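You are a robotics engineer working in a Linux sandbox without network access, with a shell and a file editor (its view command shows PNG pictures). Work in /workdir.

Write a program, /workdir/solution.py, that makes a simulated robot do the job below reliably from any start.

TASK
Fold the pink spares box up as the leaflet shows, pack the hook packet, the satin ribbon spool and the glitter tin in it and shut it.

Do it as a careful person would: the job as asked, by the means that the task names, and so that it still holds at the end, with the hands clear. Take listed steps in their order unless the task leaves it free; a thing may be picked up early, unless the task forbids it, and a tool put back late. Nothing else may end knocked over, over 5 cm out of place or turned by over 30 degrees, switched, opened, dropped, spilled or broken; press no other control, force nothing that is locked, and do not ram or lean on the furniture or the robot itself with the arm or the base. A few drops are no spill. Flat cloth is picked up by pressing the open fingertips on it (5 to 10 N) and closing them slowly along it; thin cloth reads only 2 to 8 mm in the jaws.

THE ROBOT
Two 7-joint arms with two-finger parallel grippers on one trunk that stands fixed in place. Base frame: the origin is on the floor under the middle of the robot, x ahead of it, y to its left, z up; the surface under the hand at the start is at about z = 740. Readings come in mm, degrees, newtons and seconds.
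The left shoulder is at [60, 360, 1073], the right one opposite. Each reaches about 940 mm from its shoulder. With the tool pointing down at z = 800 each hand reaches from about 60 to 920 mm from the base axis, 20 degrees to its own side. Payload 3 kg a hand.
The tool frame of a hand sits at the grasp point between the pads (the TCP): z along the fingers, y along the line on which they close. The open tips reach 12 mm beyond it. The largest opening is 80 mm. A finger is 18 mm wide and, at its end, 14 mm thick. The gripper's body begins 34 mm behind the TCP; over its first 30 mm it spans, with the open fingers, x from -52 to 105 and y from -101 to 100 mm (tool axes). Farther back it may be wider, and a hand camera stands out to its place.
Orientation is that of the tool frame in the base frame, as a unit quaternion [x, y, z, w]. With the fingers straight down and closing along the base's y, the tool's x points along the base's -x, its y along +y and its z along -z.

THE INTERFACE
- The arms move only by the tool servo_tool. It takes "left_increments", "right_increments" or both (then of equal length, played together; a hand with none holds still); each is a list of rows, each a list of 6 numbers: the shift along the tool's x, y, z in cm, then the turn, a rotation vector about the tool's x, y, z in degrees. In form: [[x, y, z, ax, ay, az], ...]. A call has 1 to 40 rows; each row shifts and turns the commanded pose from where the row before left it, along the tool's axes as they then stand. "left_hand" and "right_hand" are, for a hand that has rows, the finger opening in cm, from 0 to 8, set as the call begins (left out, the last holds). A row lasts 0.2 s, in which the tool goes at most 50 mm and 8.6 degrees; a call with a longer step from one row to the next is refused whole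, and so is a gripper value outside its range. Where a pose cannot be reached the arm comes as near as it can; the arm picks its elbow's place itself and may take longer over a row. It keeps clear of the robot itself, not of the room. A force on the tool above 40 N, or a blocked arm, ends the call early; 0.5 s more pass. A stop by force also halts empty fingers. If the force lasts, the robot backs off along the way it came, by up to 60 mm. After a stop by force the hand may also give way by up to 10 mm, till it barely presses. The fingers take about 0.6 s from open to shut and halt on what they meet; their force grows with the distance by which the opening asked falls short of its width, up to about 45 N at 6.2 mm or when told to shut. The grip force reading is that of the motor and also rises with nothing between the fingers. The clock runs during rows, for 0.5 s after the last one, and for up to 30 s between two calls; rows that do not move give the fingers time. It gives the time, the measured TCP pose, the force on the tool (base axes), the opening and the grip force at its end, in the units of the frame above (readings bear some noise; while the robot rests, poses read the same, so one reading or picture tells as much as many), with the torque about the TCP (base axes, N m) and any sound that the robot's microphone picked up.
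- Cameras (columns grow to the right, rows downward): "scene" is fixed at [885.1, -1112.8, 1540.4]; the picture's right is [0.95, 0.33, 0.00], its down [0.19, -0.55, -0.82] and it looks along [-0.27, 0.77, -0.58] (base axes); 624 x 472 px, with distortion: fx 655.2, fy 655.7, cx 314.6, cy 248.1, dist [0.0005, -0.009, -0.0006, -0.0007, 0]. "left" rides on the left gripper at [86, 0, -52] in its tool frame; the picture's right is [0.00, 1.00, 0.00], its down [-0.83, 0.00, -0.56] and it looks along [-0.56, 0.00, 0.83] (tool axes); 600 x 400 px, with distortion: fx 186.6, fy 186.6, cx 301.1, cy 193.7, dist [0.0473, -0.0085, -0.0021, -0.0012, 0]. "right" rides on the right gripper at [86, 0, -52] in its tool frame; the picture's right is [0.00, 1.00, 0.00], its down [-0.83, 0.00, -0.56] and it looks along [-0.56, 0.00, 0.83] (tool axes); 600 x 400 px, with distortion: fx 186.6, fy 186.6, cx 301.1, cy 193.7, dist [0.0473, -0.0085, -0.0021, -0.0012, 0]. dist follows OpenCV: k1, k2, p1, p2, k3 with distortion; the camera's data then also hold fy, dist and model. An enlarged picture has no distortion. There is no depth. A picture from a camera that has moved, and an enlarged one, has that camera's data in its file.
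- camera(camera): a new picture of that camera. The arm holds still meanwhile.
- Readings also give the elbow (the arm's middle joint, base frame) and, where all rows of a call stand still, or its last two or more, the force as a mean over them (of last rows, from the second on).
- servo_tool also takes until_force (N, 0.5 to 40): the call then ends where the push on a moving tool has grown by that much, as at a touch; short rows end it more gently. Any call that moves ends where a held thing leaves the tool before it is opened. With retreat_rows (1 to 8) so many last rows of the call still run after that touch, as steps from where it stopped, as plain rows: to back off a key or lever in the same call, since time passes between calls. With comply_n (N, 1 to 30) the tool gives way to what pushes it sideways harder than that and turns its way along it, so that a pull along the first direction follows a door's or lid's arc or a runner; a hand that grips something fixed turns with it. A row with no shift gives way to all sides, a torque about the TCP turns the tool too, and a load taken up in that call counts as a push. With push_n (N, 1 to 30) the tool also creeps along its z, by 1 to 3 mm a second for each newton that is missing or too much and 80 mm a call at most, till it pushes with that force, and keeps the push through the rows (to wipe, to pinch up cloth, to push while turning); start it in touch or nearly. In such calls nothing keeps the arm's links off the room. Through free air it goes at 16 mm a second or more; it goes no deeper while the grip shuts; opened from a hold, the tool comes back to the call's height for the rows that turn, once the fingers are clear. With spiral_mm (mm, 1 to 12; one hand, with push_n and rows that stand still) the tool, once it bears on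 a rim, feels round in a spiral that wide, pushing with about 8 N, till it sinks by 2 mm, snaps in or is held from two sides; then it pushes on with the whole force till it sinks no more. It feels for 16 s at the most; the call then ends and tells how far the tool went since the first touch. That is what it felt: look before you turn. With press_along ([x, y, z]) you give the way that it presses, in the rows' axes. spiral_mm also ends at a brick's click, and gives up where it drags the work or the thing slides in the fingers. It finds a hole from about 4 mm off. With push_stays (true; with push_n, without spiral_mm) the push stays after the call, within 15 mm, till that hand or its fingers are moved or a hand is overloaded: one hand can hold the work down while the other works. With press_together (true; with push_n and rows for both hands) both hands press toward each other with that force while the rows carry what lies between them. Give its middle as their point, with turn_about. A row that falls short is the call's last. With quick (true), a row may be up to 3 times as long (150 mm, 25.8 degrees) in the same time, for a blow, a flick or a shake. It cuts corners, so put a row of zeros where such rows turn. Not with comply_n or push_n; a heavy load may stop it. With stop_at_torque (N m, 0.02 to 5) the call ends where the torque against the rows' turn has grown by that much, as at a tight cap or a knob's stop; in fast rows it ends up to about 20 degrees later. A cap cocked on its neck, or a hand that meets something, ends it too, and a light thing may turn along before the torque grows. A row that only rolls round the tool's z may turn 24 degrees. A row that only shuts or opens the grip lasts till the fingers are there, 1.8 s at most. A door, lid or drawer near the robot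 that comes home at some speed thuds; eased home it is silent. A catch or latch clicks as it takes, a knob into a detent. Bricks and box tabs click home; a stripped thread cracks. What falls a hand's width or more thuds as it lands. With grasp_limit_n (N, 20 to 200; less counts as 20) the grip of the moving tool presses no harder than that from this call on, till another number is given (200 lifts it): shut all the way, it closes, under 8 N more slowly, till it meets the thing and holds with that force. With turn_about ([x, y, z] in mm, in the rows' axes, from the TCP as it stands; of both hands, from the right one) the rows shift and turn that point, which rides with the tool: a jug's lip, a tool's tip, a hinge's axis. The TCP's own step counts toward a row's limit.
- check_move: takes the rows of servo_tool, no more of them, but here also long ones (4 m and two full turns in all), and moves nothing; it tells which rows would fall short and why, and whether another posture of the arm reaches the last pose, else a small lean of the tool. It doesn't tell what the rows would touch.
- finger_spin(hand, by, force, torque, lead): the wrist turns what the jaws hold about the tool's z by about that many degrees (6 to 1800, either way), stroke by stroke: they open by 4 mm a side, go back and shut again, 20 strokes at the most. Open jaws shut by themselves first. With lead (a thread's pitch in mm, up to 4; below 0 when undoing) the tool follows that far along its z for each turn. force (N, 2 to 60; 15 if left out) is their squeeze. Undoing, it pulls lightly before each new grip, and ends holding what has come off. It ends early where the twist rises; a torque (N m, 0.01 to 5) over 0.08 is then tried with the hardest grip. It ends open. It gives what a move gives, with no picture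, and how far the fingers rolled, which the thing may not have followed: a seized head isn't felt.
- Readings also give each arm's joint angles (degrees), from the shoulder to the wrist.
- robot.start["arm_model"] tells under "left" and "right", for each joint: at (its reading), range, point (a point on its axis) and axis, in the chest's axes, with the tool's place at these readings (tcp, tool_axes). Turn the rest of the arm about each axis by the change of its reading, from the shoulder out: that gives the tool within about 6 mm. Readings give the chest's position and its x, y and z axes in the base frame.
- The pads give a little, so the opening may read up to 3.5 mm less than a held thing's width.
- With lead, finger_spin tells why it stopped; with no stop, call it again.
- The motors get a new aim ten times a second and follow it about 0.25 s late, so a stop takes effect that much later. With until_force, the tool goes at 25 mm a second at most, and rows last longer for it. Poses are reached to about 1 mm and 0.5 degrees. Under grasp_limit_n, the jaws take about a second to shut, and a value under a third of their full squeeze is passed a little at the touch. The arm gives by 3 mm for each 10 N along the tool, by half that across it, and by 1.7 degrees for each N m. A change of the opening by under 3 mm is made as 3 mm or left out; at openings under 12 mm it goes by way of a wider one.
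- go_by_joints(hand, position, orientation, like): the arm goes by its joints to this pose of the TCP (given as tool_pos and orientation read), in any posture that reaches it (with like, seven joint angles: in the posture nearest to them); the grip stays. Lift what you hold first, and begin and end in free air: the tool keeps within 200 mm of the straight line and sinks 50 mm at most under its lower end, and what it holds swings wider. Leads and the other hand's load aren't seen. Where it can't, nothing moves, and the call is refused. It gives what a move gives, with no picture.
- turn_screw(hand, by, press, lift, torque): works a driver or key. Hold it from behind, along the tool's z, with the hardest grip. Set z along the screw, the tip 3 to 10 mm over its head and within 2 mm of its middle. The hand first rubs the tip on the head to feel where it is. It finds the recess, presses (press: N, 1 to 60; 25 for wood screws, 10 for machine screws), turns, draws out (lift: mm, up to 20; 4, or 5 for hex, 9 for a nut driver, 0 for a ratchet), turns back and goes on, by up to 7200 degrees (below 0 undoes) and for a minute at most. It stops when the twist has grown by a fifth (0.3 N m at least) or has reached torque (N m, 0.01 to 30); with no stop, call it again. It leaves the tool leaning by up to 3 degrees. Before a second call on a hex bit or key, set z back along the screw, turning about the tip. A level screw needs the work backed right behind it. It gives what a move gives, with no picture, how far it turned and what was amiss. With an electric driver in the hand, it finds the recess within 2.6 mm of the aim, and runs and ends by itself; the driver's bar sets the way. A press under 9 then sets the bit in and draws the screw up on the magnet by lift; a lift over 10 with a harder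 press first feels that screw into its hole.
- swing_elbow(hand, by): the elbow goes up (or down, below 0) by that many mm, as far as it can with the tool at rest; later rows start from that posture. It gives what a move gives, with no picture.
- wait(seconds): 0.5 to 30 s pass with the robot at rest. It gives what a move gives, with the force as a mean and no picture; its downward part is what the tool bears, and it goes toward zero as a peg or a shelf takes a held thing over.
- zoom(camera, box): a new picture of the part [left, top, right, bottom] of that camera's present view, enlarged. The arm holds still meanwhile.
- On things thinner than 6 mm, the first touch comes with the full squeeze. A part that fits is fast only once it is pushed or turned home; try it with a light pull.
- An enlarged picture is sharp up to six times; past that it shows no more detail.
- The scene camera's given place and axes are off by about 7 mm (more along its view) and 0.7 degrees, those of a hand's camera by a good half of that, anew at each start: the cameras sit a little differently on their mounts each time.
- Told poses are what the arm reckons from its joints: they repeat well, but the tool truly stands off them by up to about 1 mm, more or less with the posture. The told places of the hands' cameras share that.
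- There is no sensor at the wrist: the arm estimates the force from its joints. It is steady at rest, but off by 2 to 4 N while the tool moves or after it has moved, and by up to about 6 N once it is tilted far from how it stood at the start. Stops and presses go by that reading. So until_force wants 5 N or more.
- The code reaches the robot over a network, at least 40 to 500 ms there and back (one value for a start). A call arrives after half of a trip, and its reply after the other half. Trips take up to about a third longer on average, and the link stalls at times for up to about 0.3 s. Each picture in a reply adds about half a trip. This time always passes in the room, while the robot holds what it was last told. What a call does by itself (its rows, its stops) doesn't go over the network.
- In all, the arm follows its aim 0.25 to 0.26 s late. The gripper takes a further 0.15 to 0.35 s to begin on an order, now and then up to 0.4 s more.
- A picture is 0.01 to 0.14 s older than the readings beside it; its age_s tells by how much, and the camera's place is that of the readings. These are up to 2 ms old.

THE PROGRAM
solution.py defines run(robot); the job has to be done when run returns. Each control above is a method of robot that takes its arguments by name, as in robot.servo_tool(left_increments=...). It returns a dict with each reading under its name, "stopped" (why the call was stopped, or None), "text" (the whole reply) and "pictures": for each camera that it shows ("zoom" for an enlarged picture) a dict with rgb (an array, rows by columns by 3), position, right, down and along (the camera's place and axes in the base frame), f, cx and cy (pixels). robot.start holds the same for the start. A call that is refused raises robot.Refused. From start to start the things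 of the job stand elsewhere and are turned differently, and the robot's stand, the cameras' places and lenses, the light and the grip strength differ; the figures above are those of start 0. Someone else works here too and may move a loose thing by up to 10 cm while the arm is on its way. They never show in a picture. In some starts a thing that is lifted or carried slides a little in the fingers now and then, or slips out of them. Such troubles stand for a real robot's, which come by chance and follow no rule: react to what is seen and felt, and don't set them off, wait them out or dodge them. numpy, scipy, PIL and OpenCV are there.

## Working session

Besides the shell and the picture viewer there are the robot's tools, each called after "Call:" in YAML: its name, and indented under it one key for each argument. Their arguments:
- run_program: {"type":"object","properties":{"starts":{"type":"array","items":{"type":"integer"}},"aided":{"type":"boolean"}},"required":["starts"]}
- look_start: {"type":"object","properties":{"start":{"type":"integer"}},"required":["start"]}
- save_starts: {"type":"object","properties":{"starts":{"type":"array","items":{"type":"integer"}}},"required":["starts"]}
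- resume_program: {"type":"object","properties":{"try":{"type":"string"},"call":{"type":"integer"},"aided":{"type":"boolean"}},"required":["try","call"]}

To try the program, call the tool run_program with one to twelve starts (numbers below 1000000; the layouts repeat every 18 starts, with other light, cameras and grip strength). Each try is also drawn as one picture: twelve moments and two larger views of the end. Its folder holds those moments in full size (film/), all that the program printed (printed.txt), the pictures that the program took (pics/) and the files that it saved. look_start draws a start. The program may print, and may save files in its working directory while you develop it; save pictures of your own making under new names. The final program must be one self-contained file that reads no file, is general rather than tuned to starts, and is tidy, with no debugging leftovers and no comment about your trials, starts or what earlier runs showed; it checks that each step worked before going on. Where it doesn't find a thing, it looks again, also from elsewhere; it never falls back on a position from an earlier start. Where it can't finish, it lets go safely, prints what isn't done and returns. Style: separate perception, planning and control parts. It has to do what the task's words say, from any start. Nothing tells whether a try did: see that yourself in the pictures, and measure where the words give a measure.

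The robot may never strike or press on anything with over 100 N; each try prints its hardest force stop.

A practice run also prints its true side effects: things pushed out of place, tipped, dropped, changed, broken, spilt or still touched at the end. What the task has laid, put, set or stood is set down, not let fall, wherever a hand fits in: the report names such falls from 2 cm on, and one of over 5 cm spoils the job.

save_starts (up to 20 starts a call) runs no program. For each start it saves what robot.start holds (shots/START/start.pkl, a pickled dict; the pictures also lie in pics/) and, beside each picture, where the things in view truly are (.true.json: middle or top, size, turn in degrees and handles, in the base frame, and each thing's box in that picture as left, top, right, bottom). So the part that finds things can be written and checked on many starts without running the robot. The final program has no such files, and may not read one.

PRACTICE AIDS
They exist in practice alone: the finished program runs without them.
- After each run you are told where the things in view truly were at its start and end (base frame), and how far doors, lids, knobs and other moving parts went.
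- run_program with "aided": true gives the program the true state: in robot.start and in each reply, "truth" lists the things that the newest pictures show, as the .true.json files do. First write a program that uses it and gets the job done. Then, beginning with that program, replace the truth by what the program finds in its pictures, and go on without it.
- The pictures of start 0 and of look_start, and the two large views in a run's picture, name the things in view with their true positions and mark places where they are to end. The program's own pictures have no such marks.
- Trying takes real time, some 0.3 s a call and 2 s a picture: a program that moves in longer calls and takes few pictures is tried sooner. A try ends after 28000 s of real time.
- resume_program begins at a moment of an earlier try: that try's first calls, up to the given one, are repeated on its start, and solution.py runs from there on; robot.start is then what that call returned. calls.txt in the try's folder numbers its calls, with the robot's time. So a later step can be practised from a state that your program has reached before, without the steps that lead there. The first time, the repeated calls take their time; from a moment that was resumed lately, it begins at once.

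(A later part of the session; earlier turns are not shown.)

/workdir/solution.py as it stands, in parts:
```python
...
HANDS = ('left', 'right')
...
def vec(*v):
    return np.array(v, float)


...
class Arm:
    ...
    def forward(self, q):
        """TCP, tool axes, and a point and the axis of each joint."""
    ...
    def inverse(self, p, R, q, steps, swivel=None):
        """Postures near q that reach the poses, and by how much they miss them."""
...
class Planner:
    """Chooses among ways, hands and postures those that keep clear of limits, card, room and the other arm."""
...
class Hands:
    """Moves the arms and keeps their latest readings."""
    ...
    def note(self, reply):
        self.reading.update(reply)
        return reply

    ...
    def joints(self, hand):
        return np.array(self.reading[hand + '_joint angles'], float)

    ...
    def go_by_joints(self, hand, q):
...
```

```bash
cd /workdir && for s in 1 13 3 4; do echo "== $s"; cat runs/058_start$s/log.txt | cut -c1-170; cp runs/058_start$s/world.pkl dev/worlds/$s.pkl; done 2>&1 | head -190
```

```text
== 1
#14 9s room 8 off 4.6 [537 84 68] h[-6 -2] s[-5 0] g[-6 0] 3
#39 76s room 16 off 1.3 [541 84 68] h[0 -2] s[-2 0] g[0 0] 3
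#39 76s PRISE UP THE SIDE+
#57 129s   ok l cost 1 hold [-49 -2] [8 -5 4]
#59 129s   see lr moved 0 off 1.0 fit 0.02 s+ 13/14
#59 129s PRISE UP THE SIDE-
#60 133s ! r stopped in row 2 (right hand): F at 40 N 
#78 173s   ok r cost 1 hold [52 -0] [-7 -4 6]
#80 173s   see lr moved 2 off 2.4 fit 0.02 s- 13/15
#80 173s FOLD THE SIDE- OVER
#83 179s   see r moved 3 off 3.5 fit 0.02
#87 194s   ok r cost 0 hold [52 -0] [-7 -4 6]
#89 194s   see lr moved 2 off 2.4 fit 0.04 s- 62/88 be- 0/-29 fe- 0/-29
#89 194s FOLD THE SIDE+ OVER
#98 211s   see l moved 5 off 3.8 fit 0.03
#102 226s   ok l cost 0 hold [-46 -0] [-10 0 -2]
#104 226s   see lr moved 3 off 2.9 fit 0.04 s+ 60/88 be+ 0/-29 fe+ -0/-29
#104 226s MOVE [15 -26] 0 1s
#112 244s   ok l cost 0
#113 244s   see l moved 8 off 1.3 fit 0.01
#113 244s TURN THE FRONT EAR+ IN
#130 286s   ok l cost 1 hold [25 154] [0 10 -3]
#132 286s   see lr moved 3 off 1.4 fit 0.02 fe+ 88/85
#132 286s TURN THE FRONT EAR- IN
#133 289s   NO WAY right 3 arm 55/-13@38/277 room 132/132@0/450 card 113/113@0/412 [54 30 7 109 -28 42 102] [8 -30 0 146 0 64 90] [-11 35 37 107 -24 46 -72]
#134 289s go_by_joints REFUSED it found no way there; nothing moved
#136 294s ! l stopped in row 1 (left hand): the arm was blocked (forearm on something outside); the commanded pose is now th
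#137 296s ! l stopped in row 1 (left hand): the arm was blocked (forearm on something outside); the commanded pose is now th
#138 296s go_by_joints REFUSED it found no way there; nothing moved
#138 296s   NO WAY left 1 arm 29/-60@16/-60 room 44/44@0/114 card 270/122@16/122 [42 -22 -29 146 -13 54 -78] [23 6 0 145 -0 30 -88] [54 30 7 109 -28 42 102]
#157 341s   ok r cost 0 hold [52 104] [-10 0 0]
#159 341s   see lr moved 2 off 0.3 fit 0.02 fe- -1/85
#159 341s PRISE UP THE INNER
#171 369s   ok r cost 0 hold [52 104] [-10 0 0]
#173 369s   see lr moved 3 off 0.9 fit 0.01 inner 2/1
#174 372s PRISE UP THE INNER
#190 405s   ok r cost 1 hold [52 104] [10 -0 0]
#192 405s   see lr moved 3 off 1.7 fit 0.03 inner 4/1
#193 408s PRISE UP THE INNER
#210 448s   ok r cost 1 hold [0 104] [-10 0 0]
#212 448s   see lr moved 2 off 0.7 fit 0.02 inner 1/1
#213 450s PRISE UP THE INNER
#233 493s   ok l cost 1 hold [-45 104] [-10 0 -2]
#235 493s   see lr moved 5 off 2.4 fit 0.03 inner 1/1
#236 495s ! r stopped in row 2 (right hand): F at 40 N 
#237 497s PRISE UP THE INNER
#247 519s   see l moved 7 off 4.0 fit 0.03
#256 539s   ok l cost 2 hold [52 104] [-10 0 0]
#258 539s   see lr moved 2 off 2.9 fit 0.02 inner 1/1
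#259 542s PRISE UP THE INNER
#260 542s go_by_joints REFUSED it found no way there; nothing moved
#262 551s ! r right hand out of reach, appro:row 3 (row 3: the arm would meet the other arm; short by 17.0 mm and 1.0 degrees)
#263 551s go_by_joints REFUSED it found no way there; nothing moved
#263 551s   NO WAY right 2 arm 4/-79@28/-6 room 338/137@33/137 card 301/122@33/122 [28 -3 -2 125 -1 58 -195] [52 36 -0 95 0 49 -195] [26 42 3 85 -2 58 97]
#267 560s   see l moved 5 off 2.2 fit 0.02
#282 590s   ok r cost 3 hold [0 104] [10 -0 0]
#284 590s   see lr moved 3 off 2.2 fit 0.03 inner 2/1
#285 593s PRISE UP THE INNER
#303 633s   ok l cost 2 hold [7 104] [10 -0 2]
#305 633s   see lr moved 2 off 3.6 fit 0.03 inner 1/1
#306 637s PRISE UP THE INNER
#324 679s   ok l cost 4 hold [-7 104] [-10 0 2]
#326 679s   see lr moved 3 off 0.4 fit 0.01 inner 1/1
#327 682s UNFINISHED could not prise up the inner
#327 682s   NO WAY left 2 arm 1/-4@7/32 room 127/87@16/94 card 115/115@0/330 [22 41 6 87 8 56 -90] [8 -30 0 146 0 64 -90] [49 34 3 99 -6 57 -12]
#327 682s   NO WAY right 2 arm 1/-80@14/235 room 166/166@0/458 card 114/114@0/350 [49 34 3 99 -6 57 -12] [8 -30 0 146 0 64 -12] [22 41 6 87 8 56 -90]
#327 682s end real 1076
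== 13
#14 9s room 8 off 1.9 [621 -193 51] h[-2 -1] s[-2 -1] g[-5 1] 3
#34 64s room 15 off 1.7 [622 -193 51] h[-2 -1] s[1 -1] g[-2 1] 3
#34 64s PRISE UP THE SIDE+
#37 88s   see r moved 2 off 3.6 fit 0.02
#43 102s   see l moved 4 off 3.9 fit 0.02
#52 123s   ok l cost 1 hold [-49 -2] [8 -5 4]
#54 123s   see lr moved 3 off 3.4 fit 0.02 s+ 13/16
#54 123s PRISE UP THE SIDE-
#74 174s ! r right hand out of reach, appro:row 5 (row 5: the arm would meet the other arm; short by 7.0 mm and 0.0 degrees)
#75 174s ! r right hand out of reach, appro:row 1 (row 1: the arm would meet the other arm; short by 8.0 mm and 0.0 degrees)
#75 174s   FAILED r cost 1 hold [52 -0] [-7 -4 6]
#77 174s   see lr moved 1 off 3.0 fit 0.02 s- -2/0
#78 177s PRISE UP THE SIDE-
#82 188s   see l moved 7 off 1.2 fit 0.01
#97 221s   ok r cost 4 hold [47 -3] [8 5 -2]
#99 221s   see lr moved 3 off 1.7 fit 0.01 s- 15/15
#99 221s FOLD THE SIDE- OVER
#105 241s   ok r cost 0 hold [47 -3] [8 5 -2]
#107 241s   see lr moved 3 off 2.5 fit 0.04 s- 56/88 be- 0/-29 fe- 0/-28
#107 241s FOLD THE SIDE+ OVER
#122 278s   ok l cost 1 hold [-52 0] [-10 0 0]
#124 278s   see lr moved 3 off 1.1 fit 0.04 s+ 54/88 fe+ -0/-28 be+ 0/-29
#124 278s TURN THE FRONT EAR+ IN
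#141 323s   ok r cost 1 hold [0 154] [0 10 -3]
#143 323s   see lr moved 1 off 1.9 fit 0.01 fe+ 88/85
#143 323s TURN THE FRONT EAR- IN
#152 351s   ok r cost 0 hold [0 154] [0 10 -3]
#154 351s   see lr moved 2 off 1.8 fit 0.02 fe- 95/85
#154 351s PRISE UP THE INNER
#158 362s   see l moved 9 off 3.4 fit 0.03
#164 371s   see r moved 9 off 2.6 fit 0.03
#173 391s   ok r cost 0 hold [52 104] [10 -0 0]
#175 391s   see lr moved 5 off 1.5 fit 0.05 inner 1/-0
#176 394s PRISE UP THE INNER
#179 400s   see l moved 6 off 2.7 fit 0.02
#184 408s   see r moved 6 off 2.6 fit 0.03
#193 429s   ok r cost 2 hold [0 104] [10 -0 0]
#195 429s   see lr moved 2 off 2.8 fit 0.03 inner 3/1
#196 432s PRISE UP THE INNER
#205 454s   see r moved 5 off 4.8 fit 0.02
#214 475s   ok r cost 1 hold [52 104] [-10 0 0]
#216 475s   see lr moved 2 off 3.1 fit 0.01 inner 3/1
#217 478s PRISE UP THE INNER
#234 513s   ok r cost 6 hold [0 104] [-10 0 0]
#236 513s   see lr moved 2 off 2.4 fit 0.02 inner 3/1
#237 516s PRISE UP THE INNER
#254 552s   ok r cost 8 hold [-52 104] [-10 0 0]
#256 552s   see lr moved 2 off 1.2 fit 0.04 inner -1/-0
#257 554s PRISE UP THE INNER
#261 567s   see l moved 6 off 2.2 fit 0.01
#266 579s ! r stopped in row 3 (left hand): the arm was blocked (hand on something outside); the commanded pose is now the m
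#268 582s   see r moved 8 off 2.6 fit 0.04
#275 597s ! r right hand out of reach, appro:row 4 (row 4: the arm would meet the robot's body; short by 2.0 mm and 0.0 degrees)
#276 598s   FAILED r cost 6 hold [-52 104] [10 -0 0]
#278 598s   see lr moved 28 off 8.7 fit 0.04 inner 5/0
#279 601s PRISE UP THE INNER
#279 601s   NO WAY right 2 arm 8/-18@5/173 room 133/133@0/439 card 109/103@1/347 [-37 62 68 95 -58 78 -185] [-17 -30 0 146 0 64 -180] [43 36 8 96 -6 48 -77]
#280 604s ! l left hand out of reach, approa:row 2 (row 2: the arm would meet the other arm; short by 16.0 mm and 1.0 degrees)
#284 612s ! l stopped in row 3 (left hand): F at 40 N 
#285 613s ! l stopped in row 4 (left hand): F at 40 N 
#306 662s ! r stopped in row 13 (right hand): the arm was blocked; the commanded pose is now the measured one
#309 668s   ok r cost 3 hold [52 104] [-10 0 0]
#311 668s   see lr moved 3 off 3.0 fit 0.02 inner 4/0
#312 671s PRISE UP THE INNER
#322 689s   see r moved 4 off 4.1 fit 0.03
#331 709s   ok r cost 5 hold [-7 104] [-10 0 2]
#333 709s   see lr moved 3 off 2.6 fit 0.03 inner 2/1
#334 712s UNFINISHED could not prise up the inner
#337 719s end real 1168
== 3
#14 7s room 8 off 6.8 [540 -199 51] h[-7 2] s[-7 -1] g[-9 -1] 3
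#35 59s room 14 off 0.7 [546 -201 51] h[-1 -1] s[2 -1] g[-3 -1] 3
#35 59s PRISE UP THE SIDE+
#52 105s   ok l cost 1 hold [-52 0] [7 4 6]
#54 105s   see lr moved 1 off 0.8 fit 0.01 s+ 16/18
#54 105s PRISE UP THE SIDE-
#62 118s   see r moved 4 off 4.0 fit 0.01
#71 138s   ok r cost 2 hold [49 2] [-8 5 4]
#73 138s   see lr moved 1 off 1.4 fit 0.01 s- 1/0
#74 140s PRISE UP THE SIDE-
#92 175s   ok r cost 1 hold [52 -0] [-7 -4 6]
#94 175s   see lr moved 1 off 1.9 fit 0.02 s- -2/0
#95 177s PRISE UP THE SIDE-
#114 216s   ok r cost 2 hold [47 3] [-8 5 2]
#116 216s   see lr moved 1 off 2.0 fit 0.01 s- 14/14
#116 216s FOLD THE SIDE- OVER
#122 234s   ok r cost 1 hold [47 3] [-8 5 2]
#124 234s   see lr moved 4 off 0.9 fit 0.03 s- 58/87 be- 0/-29 fe- -0/-25
#124 234s FOLD THE SIDE+ OVER
#129 244s   see r moved 5 off 0.7 fit 0.03
#138 267s   ok l cost 2 hold [-52 0] [-10 0 0]
#140 267s   see lr moved 2 off 2.2 fit 0.04 s+ 63/88 fe+ -0/-32 be+ 0/-28
#140 267s TURN THE FRONT EAR+ IN
#157 307s   ok r cost 0 hold [-25 154] [0 10 -3]
#159 307s   see lr moved 2 off 1.5 fit 0.01 fe+ 84/85
#159 307s TURN THE FRONT EAR- IN
#169 335s   ok r cost 0 hold [-25 154] [0 10 -3]
#171 335s   see lr moved 2 off 1.2 fit 0.02 fe- 84/85
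#171 335s PRISE UP THE INNER
#177 347s   see l moved 6 off 2.6 fit 0.02
#182 355s   see r moved 6 off 1.9 fit 0.03
#191 375s   ok r cost 0 hold [0 104] [10 -0 0]
#193 375s   see lr moved 2 off 2.1 fit 0.02 inner 2/1
#194 378s PRISE UP THE INNER
#196 380s   see l moved 5 off 2.8 fit 0.03
#201 386s   see r moved 6 off 2.8 fit 0.03
#210 405s   ok r cost 1 hold [52 104] [10 -0 0]
#212 405s   see lr moved 5 off 2.3 fit 0.05 inner 1/1
#213 407s PRISE UP THE INNER
#231 444s   ok r cost 2 hold [0 104] [-10 0 0]
#233 444s   see lr moved 2 off 2.6 fit 0.01 inner -0/1
#234 447s PRISE UP THE INNER
#252 480s   ok r cost 6 hold [52 104] [-10 0 0]
#254 480s   see lr moved 3 off 1.9 fit 0.01 inner 1/1
#255 482s PRISE UP THE INNER
#259 493s   see l moved 5 off 2.6 fit 0.01
#265 505s   see r moved 7 off 3.9 fit 0.05
#274 524s   ok r cost 6 hold [-52 104] [10 -0 0]
#276 524s   see lr moved 1 off 1.5 fit 0.02 inner 5/1
#277 526s PRISE UP THE INNER
#294 562s   ok r cost 7 hold [-52 104] [-10 0 0]
```

```bash
cd /workdir && sed -n '/^#132/,/^#173.*see/p' runs/058_start1/calls.log | cut -c1-190
```

```text
#132 286s   see lr moved 3 off 1.4 fit 0.02 fe+ 88/85
#132 step 5 real 420
#132 286s TURN THE FRONT EAR- IN
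133 289s se r 6 [19 184 124] F [1 -1 -0] w80  | [562 88 68] be+=-29 fe+=85 s+=87
#133 289s   NO WAY right 3 arm 55/-13@38/277 room 132/132@0/450 card 113/113@0/412 [54 30 7 109 -28 42 102] [8 -30 0 146 0 64 90] [-11 35 37 107 -24 46 -72]
#134 289s go_by_joints REFUSED it found no way there; nothing moved
135 292s go l 0 [132 153 291] F [-0 -1 2] w30  | [562 88 68] be+=-29 be-=-29 fe+=85 s+=87 s-=88
136 294s se l 6 [132 152 290] F [0 -1 1] w30 stopped in row 1 (left hand): the arm was blocked (forearm on something outside); the commanded pose is now th | [562 88 68] be+=-29 be-=-29 fe+=
#136 294s ! l stopped in row 1 (left hand): the arm was blocked (forearm on something outside); the commanded pose is now th
137 296s se l 7 [133 153 288] F [-0 -0 2] w30 stopped in row 1 (left hand): the arm was blocked (forearm on something outside); the commanded pose is now th | [562 88 68] be+=-29 be-=-29 fe+
#137 296s ! l stopped in row 1 (left hand): the arm was blocked (forearm on something outside); the commanded pose is now th
#138 296s go_by_joints REFUSED it found no way there; nothing moved
#138 296s   NO WAY left 1 arm 29/-60@16/-60 room 44/44@0/114 card 270/122@16/122 [42 -22 -29 146 -13 54 -78] [23 6 0 145 -0 30 -88] [54 30 7 109 -28 42 102]
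139 299s go r 0 [-526 -73 347] F [1 0 0] w80  | [562 88 68] be+=-29 be-=-29 fe+=85 s+=87 s-=88
140 300s se r 4 [-607 -80 347] F [-0 1 -1] w80  | [562 88 68] be+=-29 be-=-29 fe+=85 s+=87 s-=88
141 301s se r 2 [-606 -80 347] F [0 0 -1] w80  | [562 88 68] be+=-29 be-=-29 fe+=85 s+=87 s-=88
142 304s se r 6 [-414 -31 347] F [1 0 -0] w80  | [562 88 68] be+=-29 be-=-29 fe+=85 s+=87 s-=88
143 307s se l 16 [51 105 141] F [3 -0 2] w30  | [562 88 68] be+=-29 be-=-29 fe+=85 s+=87 s-=88
145 310s se l 8 [52 105 16] F [3 -1 3] w80  | [562 88 68] be+=-29 be-=-29 fe+=85 s+=87 s-=88
146 312s se l 4 [52 104 15] F [3 8 27] w80  | [562 88 68] be+=-29 be-=-29 fe+=85 s+=87 s-=88
147 313s se l 3 [52 104 15] F [3 5 27] w80  | [562 88 68] be+=-29 be-=-29 fe+=85 s+=87 s-=88
148 315s go r 0 [-228 -104 255] F [-0 -2 0] w80  | [562 88 68] be+=-29 be-=-29 fe+=85 s+=87 s-=88
149 317s se r 6 [-111 -100 136] F [-2 -0 2] w80  | [562 88 68] be+=-29 be-=-29 fe+=85 fe-=-29 s+=87 s-=88
151 319s se r 4 [-109 -100 41] F [-0 -0 0] w34  | [562 88 68] be+=-29 be-=-29 fe-=-29 s+=87 s-=88
152 321s se r 1 [-109 -100 41] F [0 -2 1] w3  | [562 87 68] be+=-29 be-=-29 fe-=-30 s+=87 s-=87
153 329s se r 36 [-65 -25 44] F [2 5 2] w3  | [562 87 68] be+=-29 be-=-29 fe+=85 fe-=147 s+=87 s-=86
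154 334s wa r 0 [-65 -25 44] F [2 4 2] w3  | [562 87 68] be+=-29 be-=-29 fe+=85 fe-=147 s+=87 s-=86
155 337s se r 14 [-45 -63 45] F [4 2 2] w3  | [562 87 68] be+=-29 fe+=85 fe-=89 s+=87 s-=86
156 339s se r 1 [-45 -62 46] F [-0 0 0] w30  | [562 87 68] be+=-29 fe+=85 fe-=85 s+=87 s-=86
157 341s se r 3 [-48 -64 139] F [-1 0 -1] w30  | [562 87 68] be+=-29 be-=-29 fe+=85 fe-=85 s+=87 s-=86
#157 341s   ok r cost 0 hold [52 104] [-10 0 0]
#159 341s   see lr moved 2 off 0.3 fit 0.02 fe- -1/85
#159 step 6 real 507
#159 341s PRISE UP THE INNER
160 346s go r 0 [-155 -153 287] F [0 1 0] w30  | [562 87 68] be+=-29 be-=-29 fe+=85 fe-=85 s+=87 s-=86
161 348s se r 7 [1 -143 139] F [0 1 2] w30  | [562 87 68] be+=-29 be-=-29 fe+=85 fe-=85 s+=87
163 350s se r 4 [1 -140 37] F [0 0 -0] w80  | [562 87 68] be+=-29 be-=-29 fe+=85 fe-=85 s+=87
164 352s se r 5 [1 -135 15] F [-1 -2 2] w80  | [562 87 68] be+=-29 be-=-29 fe+=85 fe-=85 s+=87
165 354s se r 7 [-2 -131 16] F [-1 -15 0] w80  | [560 87 68] be+=-29 be-=-29 fe+=85 fe-=85 s+=87
166 357s se r 11 [-2 -125 39] F [-4 -14 4] w80  | [560 87 68] be+=-29 be-=-29 fe+=85 fe-=85 inner=14 s+=87 top=14
167 359s se r 5 [-1 -131 16] F [-1 -12 2] w80  | [560 87 68] be+=-29 be-=-29 fe+=85 fe-=85 s+=87
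168 361s se r 6 [-1 -131 16] F [-1 -12 2] w80  | [560 87 68] be+=-29 be-=-29 fe+=85 fe-=85 s+=87
169 364s se r 13 [-1 -125 42] F [-1 -10 2] w80  | [560 87 68] be+=-29 be-=-29 front=4 fe+=85 fe-=85 inner=12 s+=87 top=12
170 367s wa r 0 [-1 -125 42] F [-1 -10 3] w80  | [560 87 68] be+=-29 be-=-29 front=4 fe+=85 fe-=85 inner=12 s+=87 top=12
171 369s se r 7 [0 -135 138] F [0 -0 -0] w80  | [560 87 68] be+=-29 be-=-29 fe+=85 fe-=85 s+=87
#171 369s   ok r cost 0 hold [52 104] [-10 0 0]
#173 369s   see lr moved 3 off 0.9 fit 0.01 inner 2/1
```

```bash
cd /workdir && grep -n "class Pad" -A75 dev/c_plan_v3.py | head -120
```

```text
72:class Pad:
73-    """The rubber pad of the outer finger of open jaws, as it works on the panel beyond a crease."""
74-
75-    def __init__(self, crease, flip, sway, folded):
76-        self.crease, self.flip, self.folded = crease, flip, folded
77-        self.upright = leaned(pointing_down(flip * crease.out), crease.along, sway)
78-
79-    def at(self, point, tilt, angle):
80-        R = leaned(self.upright, self.crease.out, tilt)
81-        return key(point, R, vec(low_corner(R), self.flip * WIDE / 2, TIP), self.folded(angle))
82-
83-    def by_edge(self, steps):
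84-        """Keys at (distance out, height) from the foot of the flat panel's edge."""
85-        edge = self.crease.face(0, self.crease.length)
86-        return [self.at(edge + out * self.crease.out + height * Z, 4, 0) for out, height in steps]
87-
88-    def prise(self, squeeze):
89-        """Takes the flat panel up a little by friction on its edge, which leaves it standing clear of the table."""
90-        steps = [(8, 8), (8, 2), (8, -1), (7, -1), (3, -1), (0, -1), (-squeeze / 2, -1), (-squeeze, -1), (-squeeze, -1)]
91-        steps += [(-squeeze - height ** 2 / 70, height) for height in (1, 3, 6, 10, 14, 18)]
92-        steps += [(0, 14), (6, 8), (6, 2), (5, -0.5), (2, -0.5), (-2, -0.5), (-squeeze - 1.5, -0.5)]
93-        return [Leg(self.by_edge([(12, HOVER), (8, 22)]), WIDE), Leg(self.by_edge(steps))]
94-
95-    def push(self, angles, lean, squeeze):
96-        """Pushes the raised panel over: first by its edge, then with the fingertip on its face."""
97-        crease, keys = self.crease, []
98-        for angle in angles:
99-            tilt = np.interp(angle, (15, 70, 140, 165), (4, lean, lean, min(lean, 10)))
100-            depth = np.interp(angle, (7, 35, 70), (6, 7, 13))
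101-            if angle < 90 - tilt:
102-                point = crease.face(angle, crease.length) - depth * (rot(crease.along, -tilt) @ Z)
103-            else:
104-                point = crease.face(angle, crease.length - depth)
105-                point = point - max(FINGER * np.sin(np.radians(angle + tilt - 180)), 0) * crease.direction(angle + 90)
106-            keys.append(self.at(point - np.interp(angle, (35, 70, 110), (squeeze + 2, 3, 6)) * crease.out, tilt, angle))
107-        return keys
108-
109-
110-def fold_over_ways(name, angles, shifts, sways, leans, peak, dwell, squeeze=4.5):
111-    """Ways to lift a flat panel and fold it far over, so that it springs back to about upright."""
112-    ways = []
113-    for shift, flip, sway, lean in itertools.product(shifts, (1, -1), sways, leans):
114-        pad = Pad(Crease(name, shift), flip, sway, lambda angle: {**angles, name: angle})
115-        back = pad.push(np.linspace(peak, 0.54 * peak - 8, 6)[1:], lean, squeeze)
116-        legs = pad.prise(squeeze) + [Leg(pad.push([7, 10, 14, *np.linspace(19, peak, 20)], lean, squeeze), None, {'dwell': dwell}),
117-                                     Leg(back + [raised(back[-1], 45), raised(back[-1], HOVER - 30)])]
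118-        ways.append(Way(abs(sway) / 10 + abs(shift) / 40 + lean / 30, legs))
119-    return ways
120-
121-
122-def steer_legs(name, spot, reach, flip, states, back, dwell):
123-    """Grips a standing panel at a spot, the fingers along reach (both as on the flat blank), and steers it."""
124-    held = np.column_stack([np.cross(flip * Z, reach), flip * Z, reach])
125-
126-    def at(state, short=0.0):
127-        R, t = panel_frames(state)[name]
128-        return Key(R @ (spot - short * reach) + t, R @ held, state)
129-
130-    start, end = at(states[0]), at(back[-1])
131-    return [Leg([raised(at(states[0], 35), 60), at(states[0], 35), start], 34), Leg([start], 0, {'grasp_limit_n': 20}),
132-            Leg([at(s) for s in states[1:]], None, {'dwell': dwell}), Leg([at(s) for s in back]), Leg([end], 30),
133-            Leg([at(back[-1], 35), raised(at(back[-1], 35), 60)])]
134-
135-
136-def ear_ways(name, angles, peak=147):
137-    """Ways to turn an ear inward round its upright crease."""
138-    panel = PANELS[name]
139-    sign = np.sign(panel.hinge[0])
140-    spot = vec(sign * 127, panel.hinge[1] + 42 * panel.out[1], CARD / 2)
141-    angles = {**angles, panel.parent: min(angles[panel.parent], 87)}
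142-    states = [{**angles, name: a} for a in np.linspace(angles.get(name, 0), peak, 19)]
143-    back = [{**angles, name: a} for a in np.linspace(peak, 0.6 * peak, 8)[1:]]
144-    return [Way(abs(sway) / 10, steer_legs(name, spot, rot(Z, sway) @ (-sign * X), flip, states, back, 4))
145-            for flip in (1, -1) for sway in (0, 12, -12)]
146-
147-
```

```bash
cd /workdir && grep -n "fold_over_ways" dev/*.py | cut -c1-250; ls runs | tail -30 | tr '\n' ' '; grep -l "inner=7[0-9]" runs/0[45]*/log.txt | tr '\n' ' '
```

```text
dev/c_plan_v1.py:114:def fold_over_ways(name, angles, shifts, peak, dwell):
dev/c_plan_v2.py:110:def fold_over_ways(name, angles, shifts, sways, leans, peak, dwell, squeeze=4.5):
dev/c_plan_v3.py:110:def fold_over_ways(name, angles, shifts, sways, leans, peak, dwell, squeeze=4.5):
dev/x1.py:6:        L.do('side'+t,fold_over_ways('side'+t,A(),(0,25,-25),133,12),hold_ways([(-s*58,y) for y in(-20,0,20)],(90,270),(0,10,-10,20,-20)))
dev/x10.py:23:        L.do('side'+t,fold_over_ways('side'+t,A(),(s*-30,0),(0,12,-12),(15,),176,5),lid,shots=(2,),at=(0,0,30))
dev/x10.py:27:    L.do('inner',fold_over_ways('inner',A(),(0,),(0,10,-10),(12,),140,4),base,at=(0,-60,30))
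dev/x3.py:6:        w=L.setup(name,fold_over_ways(name,A(),(0,25,-25),133,12)[::3],hold_ways([(-s*58,y) for y in(-20,0,20)],(90,270),(0,10,-10,20,-20)))
dev/x5.py:7:        L.do('side'+t,fold_over_ways('side'+t,A(),(s*-30,0),(0,12,-12),(15,),162,6),lid,shots=(2,),at=(0,0,30))
dev/x5.py:11:    L.do('inner',fold_over_ways('inner',A(),(0,),(0,10,-10),(12,),150,5),base,at=(0,-60,30))
dev/x8.py:5:    w=L.setup(name,fold_over_ways(name,A(),(0,),(0,),(15,),162,6),lid)
039_start1 040_start1 040_start5 041_start1 042_start1 043_start1 044_start1 044_start3 045_start1 046_start1 047_start1 048_start1 049_start1 050_start1 051_start1 052_start1 053_start1 054_start1 055_start1 056_start1 057_start0 057_start1 057_start11 057_start13 057_start2 057_start7 058_start1 058_start13 058_start3 058_start4 runs/041_start1/log.txt runs/042_start1/log.txt runs/043_start1/log.txt 
```

```bash
cd /workdir && for s in 3 4; do echo "== $s"; cat runs/058_start$s/log.txt | grep -E "!|NO WAY|REFUSED|MOVE|FAILED" | cut -c1-200; done; sed -n '/^#57 129s/,/^#89.*see/p' runs/058_start1/calls.log | cut -c1-150
```

```text
== 3
#297 564s ! l stopped in row 2 (left hand): F at 40 N 
#319 605s ! l stopped in row 2 (left hand): F at 40 N 
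#320 607s MOVE [30 0] 0 4s
#335 634s go_by_joints REFUSED it found no way there; nothing moved
#337 640s ! r stopped in row 3 (left hand): F at 40 N right hand out of reach, appro:row 2 (row 2: the arm would meet the other arm; short by 17.0 mm and 2.0 degrees)
#340 644s ! r stopped in row 3 (right hand): F at 40 N right hand out of reach, appro:row 2 (row 2: the arm would meet the other arm; short by 14.0 mm and 2.0 degrees)
#343 646s go_by_joints REFUSED it found no way there; nothing moved
#343 646s   NO WAY right 2 arm 1/1@0/63 room 269/79@33/79 card 243/116@33/116 [2 -6 29 132 -26 62 -205] [-24 32 35 109 -25 58 -205] [46 42 3 107 -4 30 100]
#344 647s ! l stopped in row 1 (left hand): the arm was blocked (hand on the other arm); the commanded pose is now the measu
#345 648s ! l stopped in row 3 (left hand): the arm was blocked (arm near the other arm); the commanded pose is now the measleft hand out of reach, approa:row 2 (row 2: the arm would meet the other ar
#345 648s   NO WAY left 1 arm 1/-32@2/236 room 109/97@16/97 card 15/15@0/360 [46 41 3 109 -3 30 100] [8 -30 0 146 0 64 90] [2 -6 29 132 -26 62 -205]
== 4
#105 210s ! r stopped in row 2 (right hand): F at 40 N 
#240 464s ! l stopped in row 2 (left hand): F at 40 N 
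#57 129s   ok l cost 1 hold [-49 -2] [8 -5 4]
#59 129s   see lr moved 0 off 1.0 fit 0.02 s+ 13/14
#59 step 2 real 192
#59 129s PRISE UP THE SIDE-
60 133s se r 6 [-52 -2 18] F [2 -0 0] w56 stopped in row 2 (right hand): F at 40 N  | [541 84 68] s+=14
#60 133s ! r stopped in row 2 (right hand): F at 40 N 
61 135s se r 6 [-91 22 126] F [1 1 -1] w56  | [541 84 68] s+=14
62 138s se l 12 [108 33 122] F [2 0 1] w80  | [541 84 68] s+=14
64 140s se l 8 [51 0 18] F [3 0 3] w56  | [541 84 68] s+=14
65 142s se l 4 [51 0 18] F [1 7 28] w56  | [541 84 68] s+=14
66 143s se l 3 [51 0 18] F [1 5 28] w56  | [541 84 68] s+=14
67 150s go r 0 [-212 -30 240] F [1 1 2] w56  | [541 84 68] s+=14
68 151s se r 6 [-108 42 140] F [-1 1 1] w56  | [541 84 68] s+=14
70 154s se r 4 [-105 42 36] F [1 -0 -0] w80  | [541 84 68] s+=14
71 155s se r 5 [-99 42 15] F [-3 0 3] w80  | [541 84 68] s+=14
72 158s se r 7 [-96 42 15] F [-10 0 6] w80  | [541 84 68] s+=14
73 161s se r 11 [-87 43 38] F [-1 1 2] w80  | [542 85 68] s+=14 s-=3
74 162s se r 5 [-96 42 16] F [-1 -1 3] w80  | [542 85 68] s+=14 s-=3
75 164s se r 6 [-95 42 15] F [-7 -2 4] w80  | [542 85 68] s+=14 s-=3
76 168s se r 13 [-88 43 40] F [-6 1 -0] w80  | [542 86 68] s+=14 s-=33
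77 170s wa r 0 [-87 42 41] F [-4 -0 0] w80  | [542 86 68] s+=14 s-=33
78 173s se r 7 [-101 43 140] F [0 2 0] w80  | [542 86 68] s+=14 s-=15
#78 173s   ok r cost 1 hold [52 -0] [-7 -4 6]
#80 173s   see lr moved 2 off 2.4 fit 0.02 s- 13/15
#80 173s FOLD THE SIDE- OVER
81 177s go r 0 [-243 -49 236] F [-0 1 -0] w80  | [542 86 68] s+=14 s-=15
82 179s se r 5 [-154 1 139] F [1 0 -1] w80  | [542 86 68] s+=14 s-=15
#83 179s   see r moved 3 off 3.5 fit 0.02
84 181s se r 6 [-155 1 14] F [-1 1 -0] w0  | [542 86 68] s+=14 s-=15
85 186s se r 22 [-68 0 41] F [-5 2 5] w0  | [542 86 68] be-=-4 fe-=-4 s+=14 s-=137
86 191s se r 22 [-60 0 29] F [-11 4 24] w0  | [542 86 68] be-=-57 fe-=-57 s+=14 s-=156
87 194s se r 10 [-114 1 143] F [0 -0 0] w0  | [542 86 68] be-=-29 fe-=-29 s+=14 s-=88
#87 194s   ok r cost 0 hold [52 -0] [-7 -4 6]
#89 194s   see lr moved 2 off 2.4 fit 0.04 s- 62/88 be- 0/-29 fe- 0/-29
```

View /workdir/runs/058_start1/film.png

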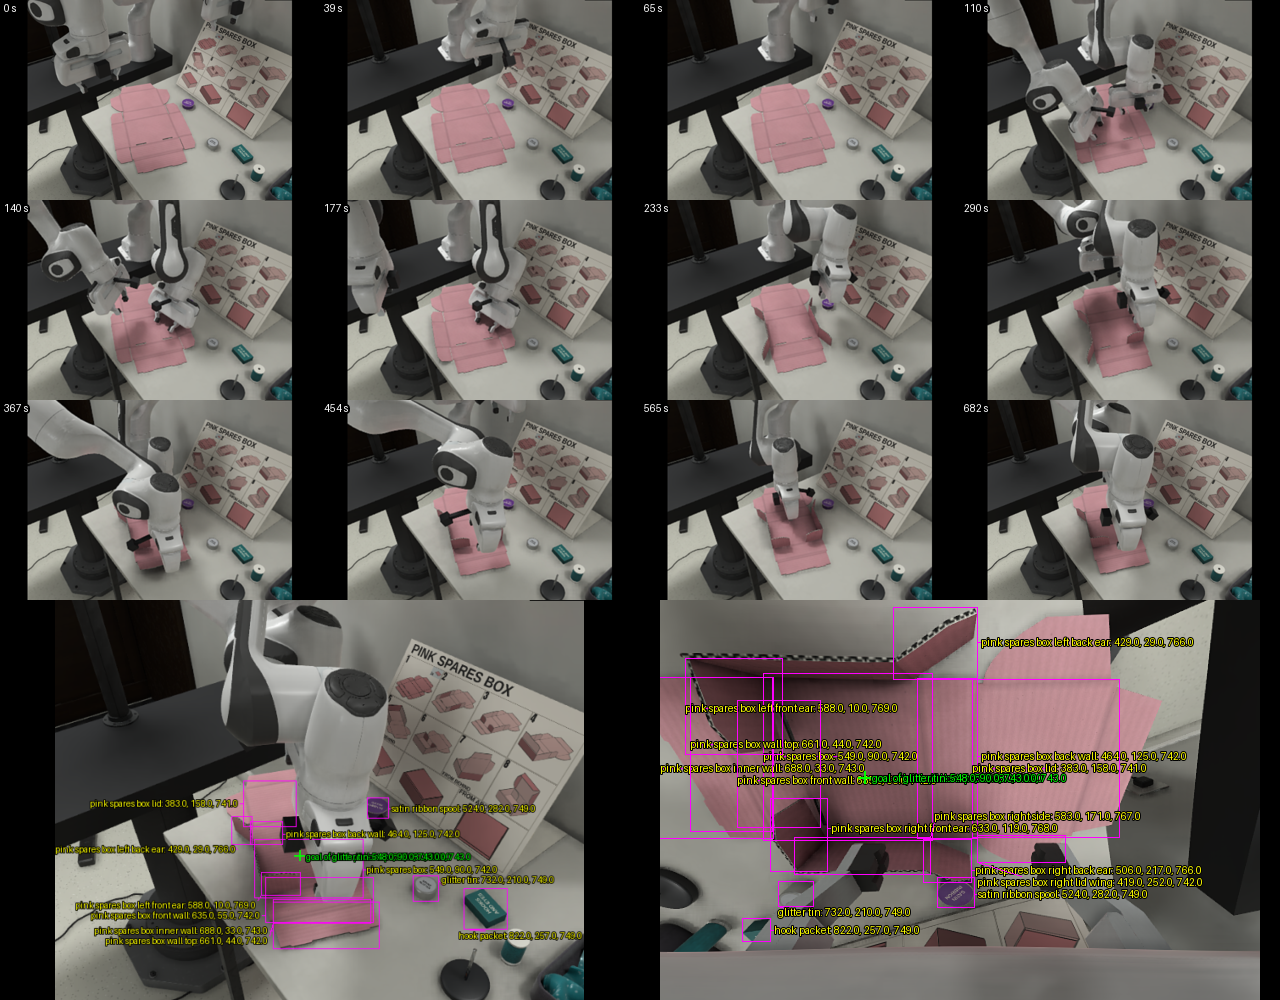

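```bash
cd /workdir
cat > dev/x_post.py <<'EOF'
def run(robot):
    np.set_printoptions(precision=0,suppress=True,linewidth=200)
    P=Planner(robot.start); H=Hands(robot,P)
    for hand in HANDS:
        arm=P.arms[hand]; print(hand,arm.low,arm.high)
    hand='right'; arm=P.arms[hand]
    H.go_by_joints('left',P.park(H.joints('left')))
    park=vec(8,-30,0,146,0,64,0)
    def elbow(q): return arm.forward(q[None])[2][0,3]
    def go(q):
        t=H.reading['time']; ok=H.go_by_joints(hand,q); r=H.joints(hand); print(ok,q,'->',r-q,'elbow',np.linalg.norm(elbow(q)-elbow(r)).round(),round(H.reading['time']-t,1),'s')
    go(park); p,R,_,_=arm.forward(park[None])
    for sw in (30,-30,0,15,50):
        q=park[None]
        for k in range(4): q,e=arm.inverse(p,R,q,22,np.array([sw]))
        go(q[0])
    for q0 in (vec(10,10,30,120,0,50,60),vec(10,10,-25,120,0,50,-120),vec(0,-10,0,135,20,60,-170),vec(20,20,35,110,-20,50,90)): go(q0)
    for by in (-30,-30,30,60,-30):
        H.note(robot.swing_elbow(hand=hand,by=by)); print('swing',by,H.joints(hand),H.reading[hand+'_elbow'],H.reading['time'])
EOF
cat src/[a-e]_*.py dev/x_post.py > solution.py
python3 - <<'EOF'
import json,numpy as np,cv2,glob
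print(glob.glob('/workdir/shots/1/*')+glob.glob('/workdir/shots/1/pics/*'))
EOF
```

```text
['/workdir/shots/1/start.pkl', '/workdir/shots/1/pics', '/workdir/shots/1/pics/000_scene.png', '/workdir/shots/1/pics/000_left.json', '/workdir/shots/1/pics/000_left.png', '/workdir/shots/1/pics/000_scene.json', '/workdir/shots/1/pics/000_scene.true.json', '/workdir/shots/1/pics/000_right.true.json', '/workdir/shots/1/pics/000_right.png', '/workdir/shots/1/pics/000_left.true.json', '/workdir/shots/1/pics/000_right.json']
```

Call:
run_program:
  starts: [13]
  aided: true

```text
start 13: the program ran to its end; ended at 38 s after 16 calls; force stops 0; side effects: none; picture: runs/059_start13/film.png
truly, at the start (base frame, mm): pink spares box middle [622.0, -192.0, 741.0], turned 51.0 degrees; hook packet middle [785.0, -80.0, 749.0], turned -70.0 degrees; pink spares box inside top [621.0, -191.0, 743.0], turned 51.0 degrees; satin ribbon spool middle [731.0, 1.0, 749.0], turned -166.0 degrees; glitter tin middle [866.0, -118.0, 749.0], turned 18.0 degrees; pink spares box left back ear middle [480.0, -220.0, 741.0], turned to 0.0 degrees (shut 90.0, open 0.0); pink spares box left side middle [551.0, -279.0, 741.0], turned to -0.0 degrees (shut 90.0, open 0.0); pink spares box left lid wing middle [417.0, -154.0, 741.0], turned to 0.0 degrees (shut 90.0, open 0.0); pink spares box back wall middle [551.0, -133.0, 741.0], turned to -0.0 degrees (shut 90.0, open 0.0); pink spares box left front ear middle [622.0, -337.0, 741.0], turned to -0.0 degrees (shut 90.0, open 0.0); pink spares box lid middle [484.0, -78.0, 741.0], turned to -0.0 degrees (shut 90.0, open 0.0); pink spares box lid flap middle [420.0, -26.0, 741.0], turned to 0.0 degrees (shut 90.0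, open 0.0); pink spares box right lid wing middle [546.0, 2.0, 741.0], turned to 0.0 degrees (shut 90.0, open 0.0); pink spares box front wall middle [693.0, -251.0, 741.0], turned to -0.0 degrees (shut 90.0, open 0.0); pink spares box wall top middle [716.0, -269.0, 741.0], turned to -0.0 degrees (shut 90.0, open 0.0); box leaflet middle [865.0, 102.0, 873.0], turned -45.0 degrees
truly, at the end (base frame, mm): pink spares box middle [622.0, -192.0, 741.0], turned 51.0 degrees; hook packet middle [785.0, -80.0, 749.0], turned -70.0 degrees; pink spares box inside top [621.0, -191.0, 743.0], turned 51.0 degrees; satin ribbon spool middle [731.0, 1.0, 749.0], turned -166.0 degrees; glitter tin middle [866.0, -118.0, 749.0], turned 18.0 degrees; pink spares box right lid wing middle [546.0, 2.0, 741.0], turned to 0.0 degrees (shut 90.0, open 0.0); pink spares box lid flap middle [420.0, -26.0, 741.0], turned to 0.0 degrees (shut 90.0, open 0.0); pink spares box lid middle [484.0, -78.0, 741.0], turned to -0.0 degrees (shut 90.0, open 0.0); pink spares box right back ear middle [622.0, -47.0, 741.0], turned to 0.0 degrees (shut 90.0, open 0.0); pink spares box back wall middle [551.0, -133.0, 741.0], turned to -0.0 degrees (shut 90.0, open 0.0); pink spares box left lid wing middle [417.0, -154.0, 741.0], turned to 0.0 degrees (shut 90.0, open 0.0); pink spares box right side middle [693.0, -105.0, 741.0], turned to -0.0 degrees (shut 90.0, open 0.0); pink spares box left back ear middle [480.0, -220.0, 741.0], turned to 0.0 degrees (shut 90.0, open 0.0); box leaflet middle [865.0, 102.0, 873.0], turned -45.0 degrees
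truly, parts that move: pink spares box left back ear turns from 90 (shut) to 0 (open) degrees: 0 at the start, 0 to 0 on the way, 0 at the end; pink spares box left side turns from 90 (shut) to 0 (open) degrees: -0 at the start, -0 to -0 on the way, -0 at the end; pink spares box left lid wing turns from 90 (shut) to 0 (open) degrees: 0 at the start, 0 to 0 on the way, 0 at the end; pink spares box back wall turns from 90 (shut) to 0 (open) degrees: -0 at the start, -0 to -0 on the way, -0 at the end; pink spares box left front ear turns from 90 (shut) to 0 (open) degrees: -0 at the start, -0 to -0 on the way, -0 at the end; pink spares box lid turns from 90 (shut) to 0 (open) degrees: -0 at the start, -0 to -0 on the way, -0 at the end; pink spares box lid flap turns from 90 (shut) to 0 (open) degrees: 0 at the start, 0 to 0 on the way, 0 at the end; pink spares box right lid wing turns from 90 (shut) to 0 (open) degrees: 0 at the start, 0 to 0 on the way, 0 at the end
left [-164.  -99. -164.    6. -164.  -33. -209.] [164.  99. 164. 174. 164. 179. 119.]
right [-164.  -99. -164.    6. -164.  -33. -209.] [164.  99. 164. 174. 164. 179. 119.]
True [  8. -30.   0. 146.   0.  64.   0.] -> [-0.  0.  0.  0.  0.  0.  0.] elbow 1.0 1.2 s
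True [-26. -35.  30. 145.  18.  67. -16.] -> [ 0.  0. -0. -0. -0. -0.  0.] elbow 1.0 1.9 s
True [ 42. -35. -30. 145. -18.  67.  16.] -> [ 2. -1. -2. -0. -1.  0.  1.] elbow 7.0 2.8 s
True [  8. -30.  -0. 146.   0.  64.  -0.] -> [-0.  0.  0.  0. -0. -0. -0.] elbow 1.0 1.9 s
True [ -9. -31.  15. 146.   9.  65.  -7.] -> [-0. -0.  0.  0.  0. -0. -1.] elbow 1.0 1.5 s
True [-52. -49.  50. 143.  37.  76. -32.] -> [ 4.  3. -2.  1. -3. -2.  2.] elbow 20.0 2.0 s
True [ 10.  10.  30. 120.   0.  50.  60.] -> [-0.  0.  0.  0. -0.  0.  0.] elbow 0.0 3.1 s
True [  10.   10.  -25.  120.    0.   50. -120.] -> [-4. -0.  4. -0. -1.  0.  1.] elbow 3.0 5.1 s
True [   0.  -10.    0.  135.   20.   60. -170.] -> [-0. -0.  0.  0.  0. -0. -0.] elbow 1.0 2.1 s
True [ 20.  20.  35. 110. -20.  50.  90.] -> [ 2. -0. -2. -0.  1.  0. -0.] elbow 3.0 7.0 s
swing -30 [ -3.  32.  63. 108. -40.  57. 102.] [265.0, -298.1, 1320.0] 32.1
swing -30 [ -9.  42.  73. 107. -51.  64. 108.] [298.9, -318.0, 1292.1] 33.3
swing 30 [ -4.  33.  64. 108. -40.  58. 102.] [265.9, -299.0, 1319.0] 34.5
swing 60 [ 17.  21.  39. 110. -22.  51.  91.] [211.0, -261.0, 1345.2] 36.0
swing -30 [ -3.  32.  63. 108. -40.  57. 102.] [265.0, -298.1, 1320.1] 37.5
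```

```bash
cd /workdir && grep -hE "^[0-9]+ .* se . (7|11|13|6) " runs/058_start3/calls.log | awk '$1>40 && $1<115' | grep -E "w(80|62) " | grep -E "\[-?[0-9]+ -?[0-9]+ [0-9]{2}\]" | cut -c1-120; for s in 1 13 4; do echo == $s; grep -hE "^[0-9]+ .* se . (7|11|13|6) " runs/058_start$s/calls.log | awk '$1>35 && $1<98' | grep -E "w(80|62) " | grep -E "\[-?[0-9]+ -?[0-9]+ [0-9]{2}\]" | cut -c1-120; done
```

```text
46 92s se l 7 [98 -42 16] F [10 -4 1] w80  | [546 -201 51] 
47 94s se l 11 [92 -43 40] F [11 -3 2] w80  | [546 -201 51] s+=28
49 98s se l 6 [97 -42 16] F [6 -0 2] w80  | [547 -201 51] s+=7
50 101s se l 13 [87 -42 42] F [5 -2 -0] w80  | [547 -201 51] s+=39
52 105s se l 7 [101 -41 141] F [-1 -1 -0] w80  | [547 -201 51] s+=18
56 111s se l 6 [87 -21 134] F [-2 -1 1] w80  | [546 -202 51] s+=18
65 123s se r 7 [-98 -42 16] F [-11 0 3] w80  | [548 -203 51] s+=18
66 126s se r 11 [-88 -41 39] F [-3 0 -1] w80  | [548 -202 51] s+=18
68 130s se r 6 [-98 -42 16] F [-7 1 3] w80  | [548 -202 51] s+=18
69 133s se r 13 [-85 -42 43] F [-2 -1 -1] w80  | [548 -202 51] s+=18
71 138s se r 7 [-100 -42 140] F [-2 1 0] w80  | [548 -202 51] s+=18
75 144s se r 7 [-149 19 347] F [-1 0 -2] w80  | [545 -200 51] s+=18
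82 156s se r 7 [-108 42 140] F [-2 -1 1] w80  | [545 -200 51] s+=18
86 161s se r 7 [-96 42 15] F [-9 -3 5] w80  | [546 -200 51] s+=18
87 164s se r 11 [-85 43 38] F [-2 -1 -2] w80  | [546 -200 51] s+=18
89 167s se r 6 [-96 42 16] F [-7 1 1] w80  | [546 -200 51] s+=18
90 170s se r 13 [-85 42 42] F [-2 -1 -0] w80  | [546 -200 51] s+=18
92 175s se r 7 [-100 42 140] F [-2 0 -2] w80  | [546 -200 51] s+=18
111 208s se r 6 [-104 -22 15] F [-7 1 2] w62  | [547 -199 51] s+=18 s-=5
112 211s se r 13 [-97 -22 40] F [-6 -0 -3] w62  | [547 -199 51] s+=18 s-=32
114 216s se r 7 [-113 -22 139] F [-1 -0 -1] w62  | [547 -199 51] s+=18 s-=14
== 1
38 76s se r 7 [0 90 190] F [0 -1 -0] w80  | [542 85 68] 
41 100s se r 6 [-88 22 133] F [1 -0 0] w80  | [542 85 68] 
51 114s se l 7 [98 42 16] F [11 -1 4] w80  | [542 85 68] 
52 117s se l 11 [89 42 38] F [3 -2 2] w80  | [542 85 68] s+=3
54 121s se l 6 [98 42 16] F [7 -1 2] w80  | [542 85 68] s+=3
55 124s se l 13 [91 42 42] F [5 1 -4] w80  | [542 85 68] s+=32
57 129s se l 7 [106 43 140] F [0 -1 1] w80  | [542 85 68] s+=14
72 158s se r 7 [-96 42 15] F [-10 0 6] w80  | [541 84 68] s+=14
73 161s se r 11 [-87 43 38] F [-1 1 2] w80  | [542 85 68] s+=14 s-=3
75 164s se r 6 [-95 42 15] F [-7 -2 4] w80  | [542 85 68] s+=14 s-=3
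76 168s se r 13 [-88 43 40] F [-6 1 -0] w80  | [542 86 68] s+=14 s-=33
78 173s se r 7 [-101 43 140] F [0 2 0] w80  | [542 86 68] s+=14 s-=15
== 13
42 102s se l 7 [109 42 140] F [-0 -0 -2] w80  | [623 -192 51] 
46 107s se l 7 [98 42 16] F [11 -1 -1] w80  | [622 -192 51] 
47 110s se l 11 [88 42 38] F [-0 -1 -2] w80  | [622 -192 51] s+=4
49 114s se l 6 [98 42 16] F [7 -1 -2] w80  | [622 -192 51] s+=4
50 117s se l 13 [89 42 41] F [5 -1 -4] w80  | [622 -192 51] s+=35
52 123s se l 7 [101 42 140] F [-0 -1 -2] w80  | [622 -192 51] s+=16
58 140s se l 7 [108 32 122] F [0 -3 -2] w80  | [622 -192 51] s+=16
68 159s se r 7 [-100 42 15] F [-11 -2 1] w80  | [623 -193 51] s+=16
69 162s se r 11 [-66 43 38] F [-1 -2 -3] w80  | [623 -193 51] s+=16
71 166s se r 6 [-77 42 18] F [-7 2 5] w80  | [623 -193 51] s+=16
72 169s se r 13 [-47 43 42] F [-1 -1 -1] w80  | [623 -193 51] s+=16
74 174s se r 7 [-63 42 80] F [0 0 -2] w80 right hand out of reach, appro:row 5 (row 5: the arm would meet the other arm;
91 206s se r 7 [-96 -42 15] F [-9 1 3] w80  | [623 -192 51] s+=16
92 209s se r 11 [-85 -42 39] F [-0 1 -1] w80  | [623 -191 51] s+=16 s-=2
94 212s se r 6 [-95 -42 16] F [-7 -2 0] w80  | [623 -191 51] s+=16 s-=2
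95 216s se r 13 [-88 -42 42] F [-5 1 -2] w80  | [623 -191 51] s+=16 s-=33
97 221s se r 7 [-101 -42 140] F [-0 -0 -1] w80  | [623 -191 51] s+=16 s-=15
== 4
45 94s se r 6 [108 43 140] F [-2 -3 2] w80  | [534 -219 30] 
49 99s se r 7 [98 42 16] F [11 -2 1] w80  | [534 -220 30] 
50 102s se r 11 [88 42 38] F [2 -1 1] w80  | [533 -220 31] s+=5
52 105s se r 6 [96 42 16] F [7 -1 1] w80  | [533 -220 31] s+=5
53 108s se r 13 [88 42 41] F [5 -1 -1] w80  | [533 -220 31] s+=35
55 113s se r 7 [103 42 140] F [0 -2 -1] w80  | [533 -220 31] s+=16
71 140s se r 7 [-96 42 15] F [-11 -1 7] w80  | [534 -218 31] s+=16
72 143s se r 11 [-90 43 37] F [-8 1 -2] w80  | [535 -217 30] s+=16 s-=25
74 146s se r 6 [-94 42 16] F [-6 -2 4] w80  | [535 -217 30] s+=16 s-=7
75 149s se r 13 [-85 43 41] F [-3 0 -3] w80  | [535 -217 30] s+=16 s-=38
77 154s se r 7 [-99 43 140] F [1 -1 1] w80  | [535 -217 30] s+=16 s-=18
```

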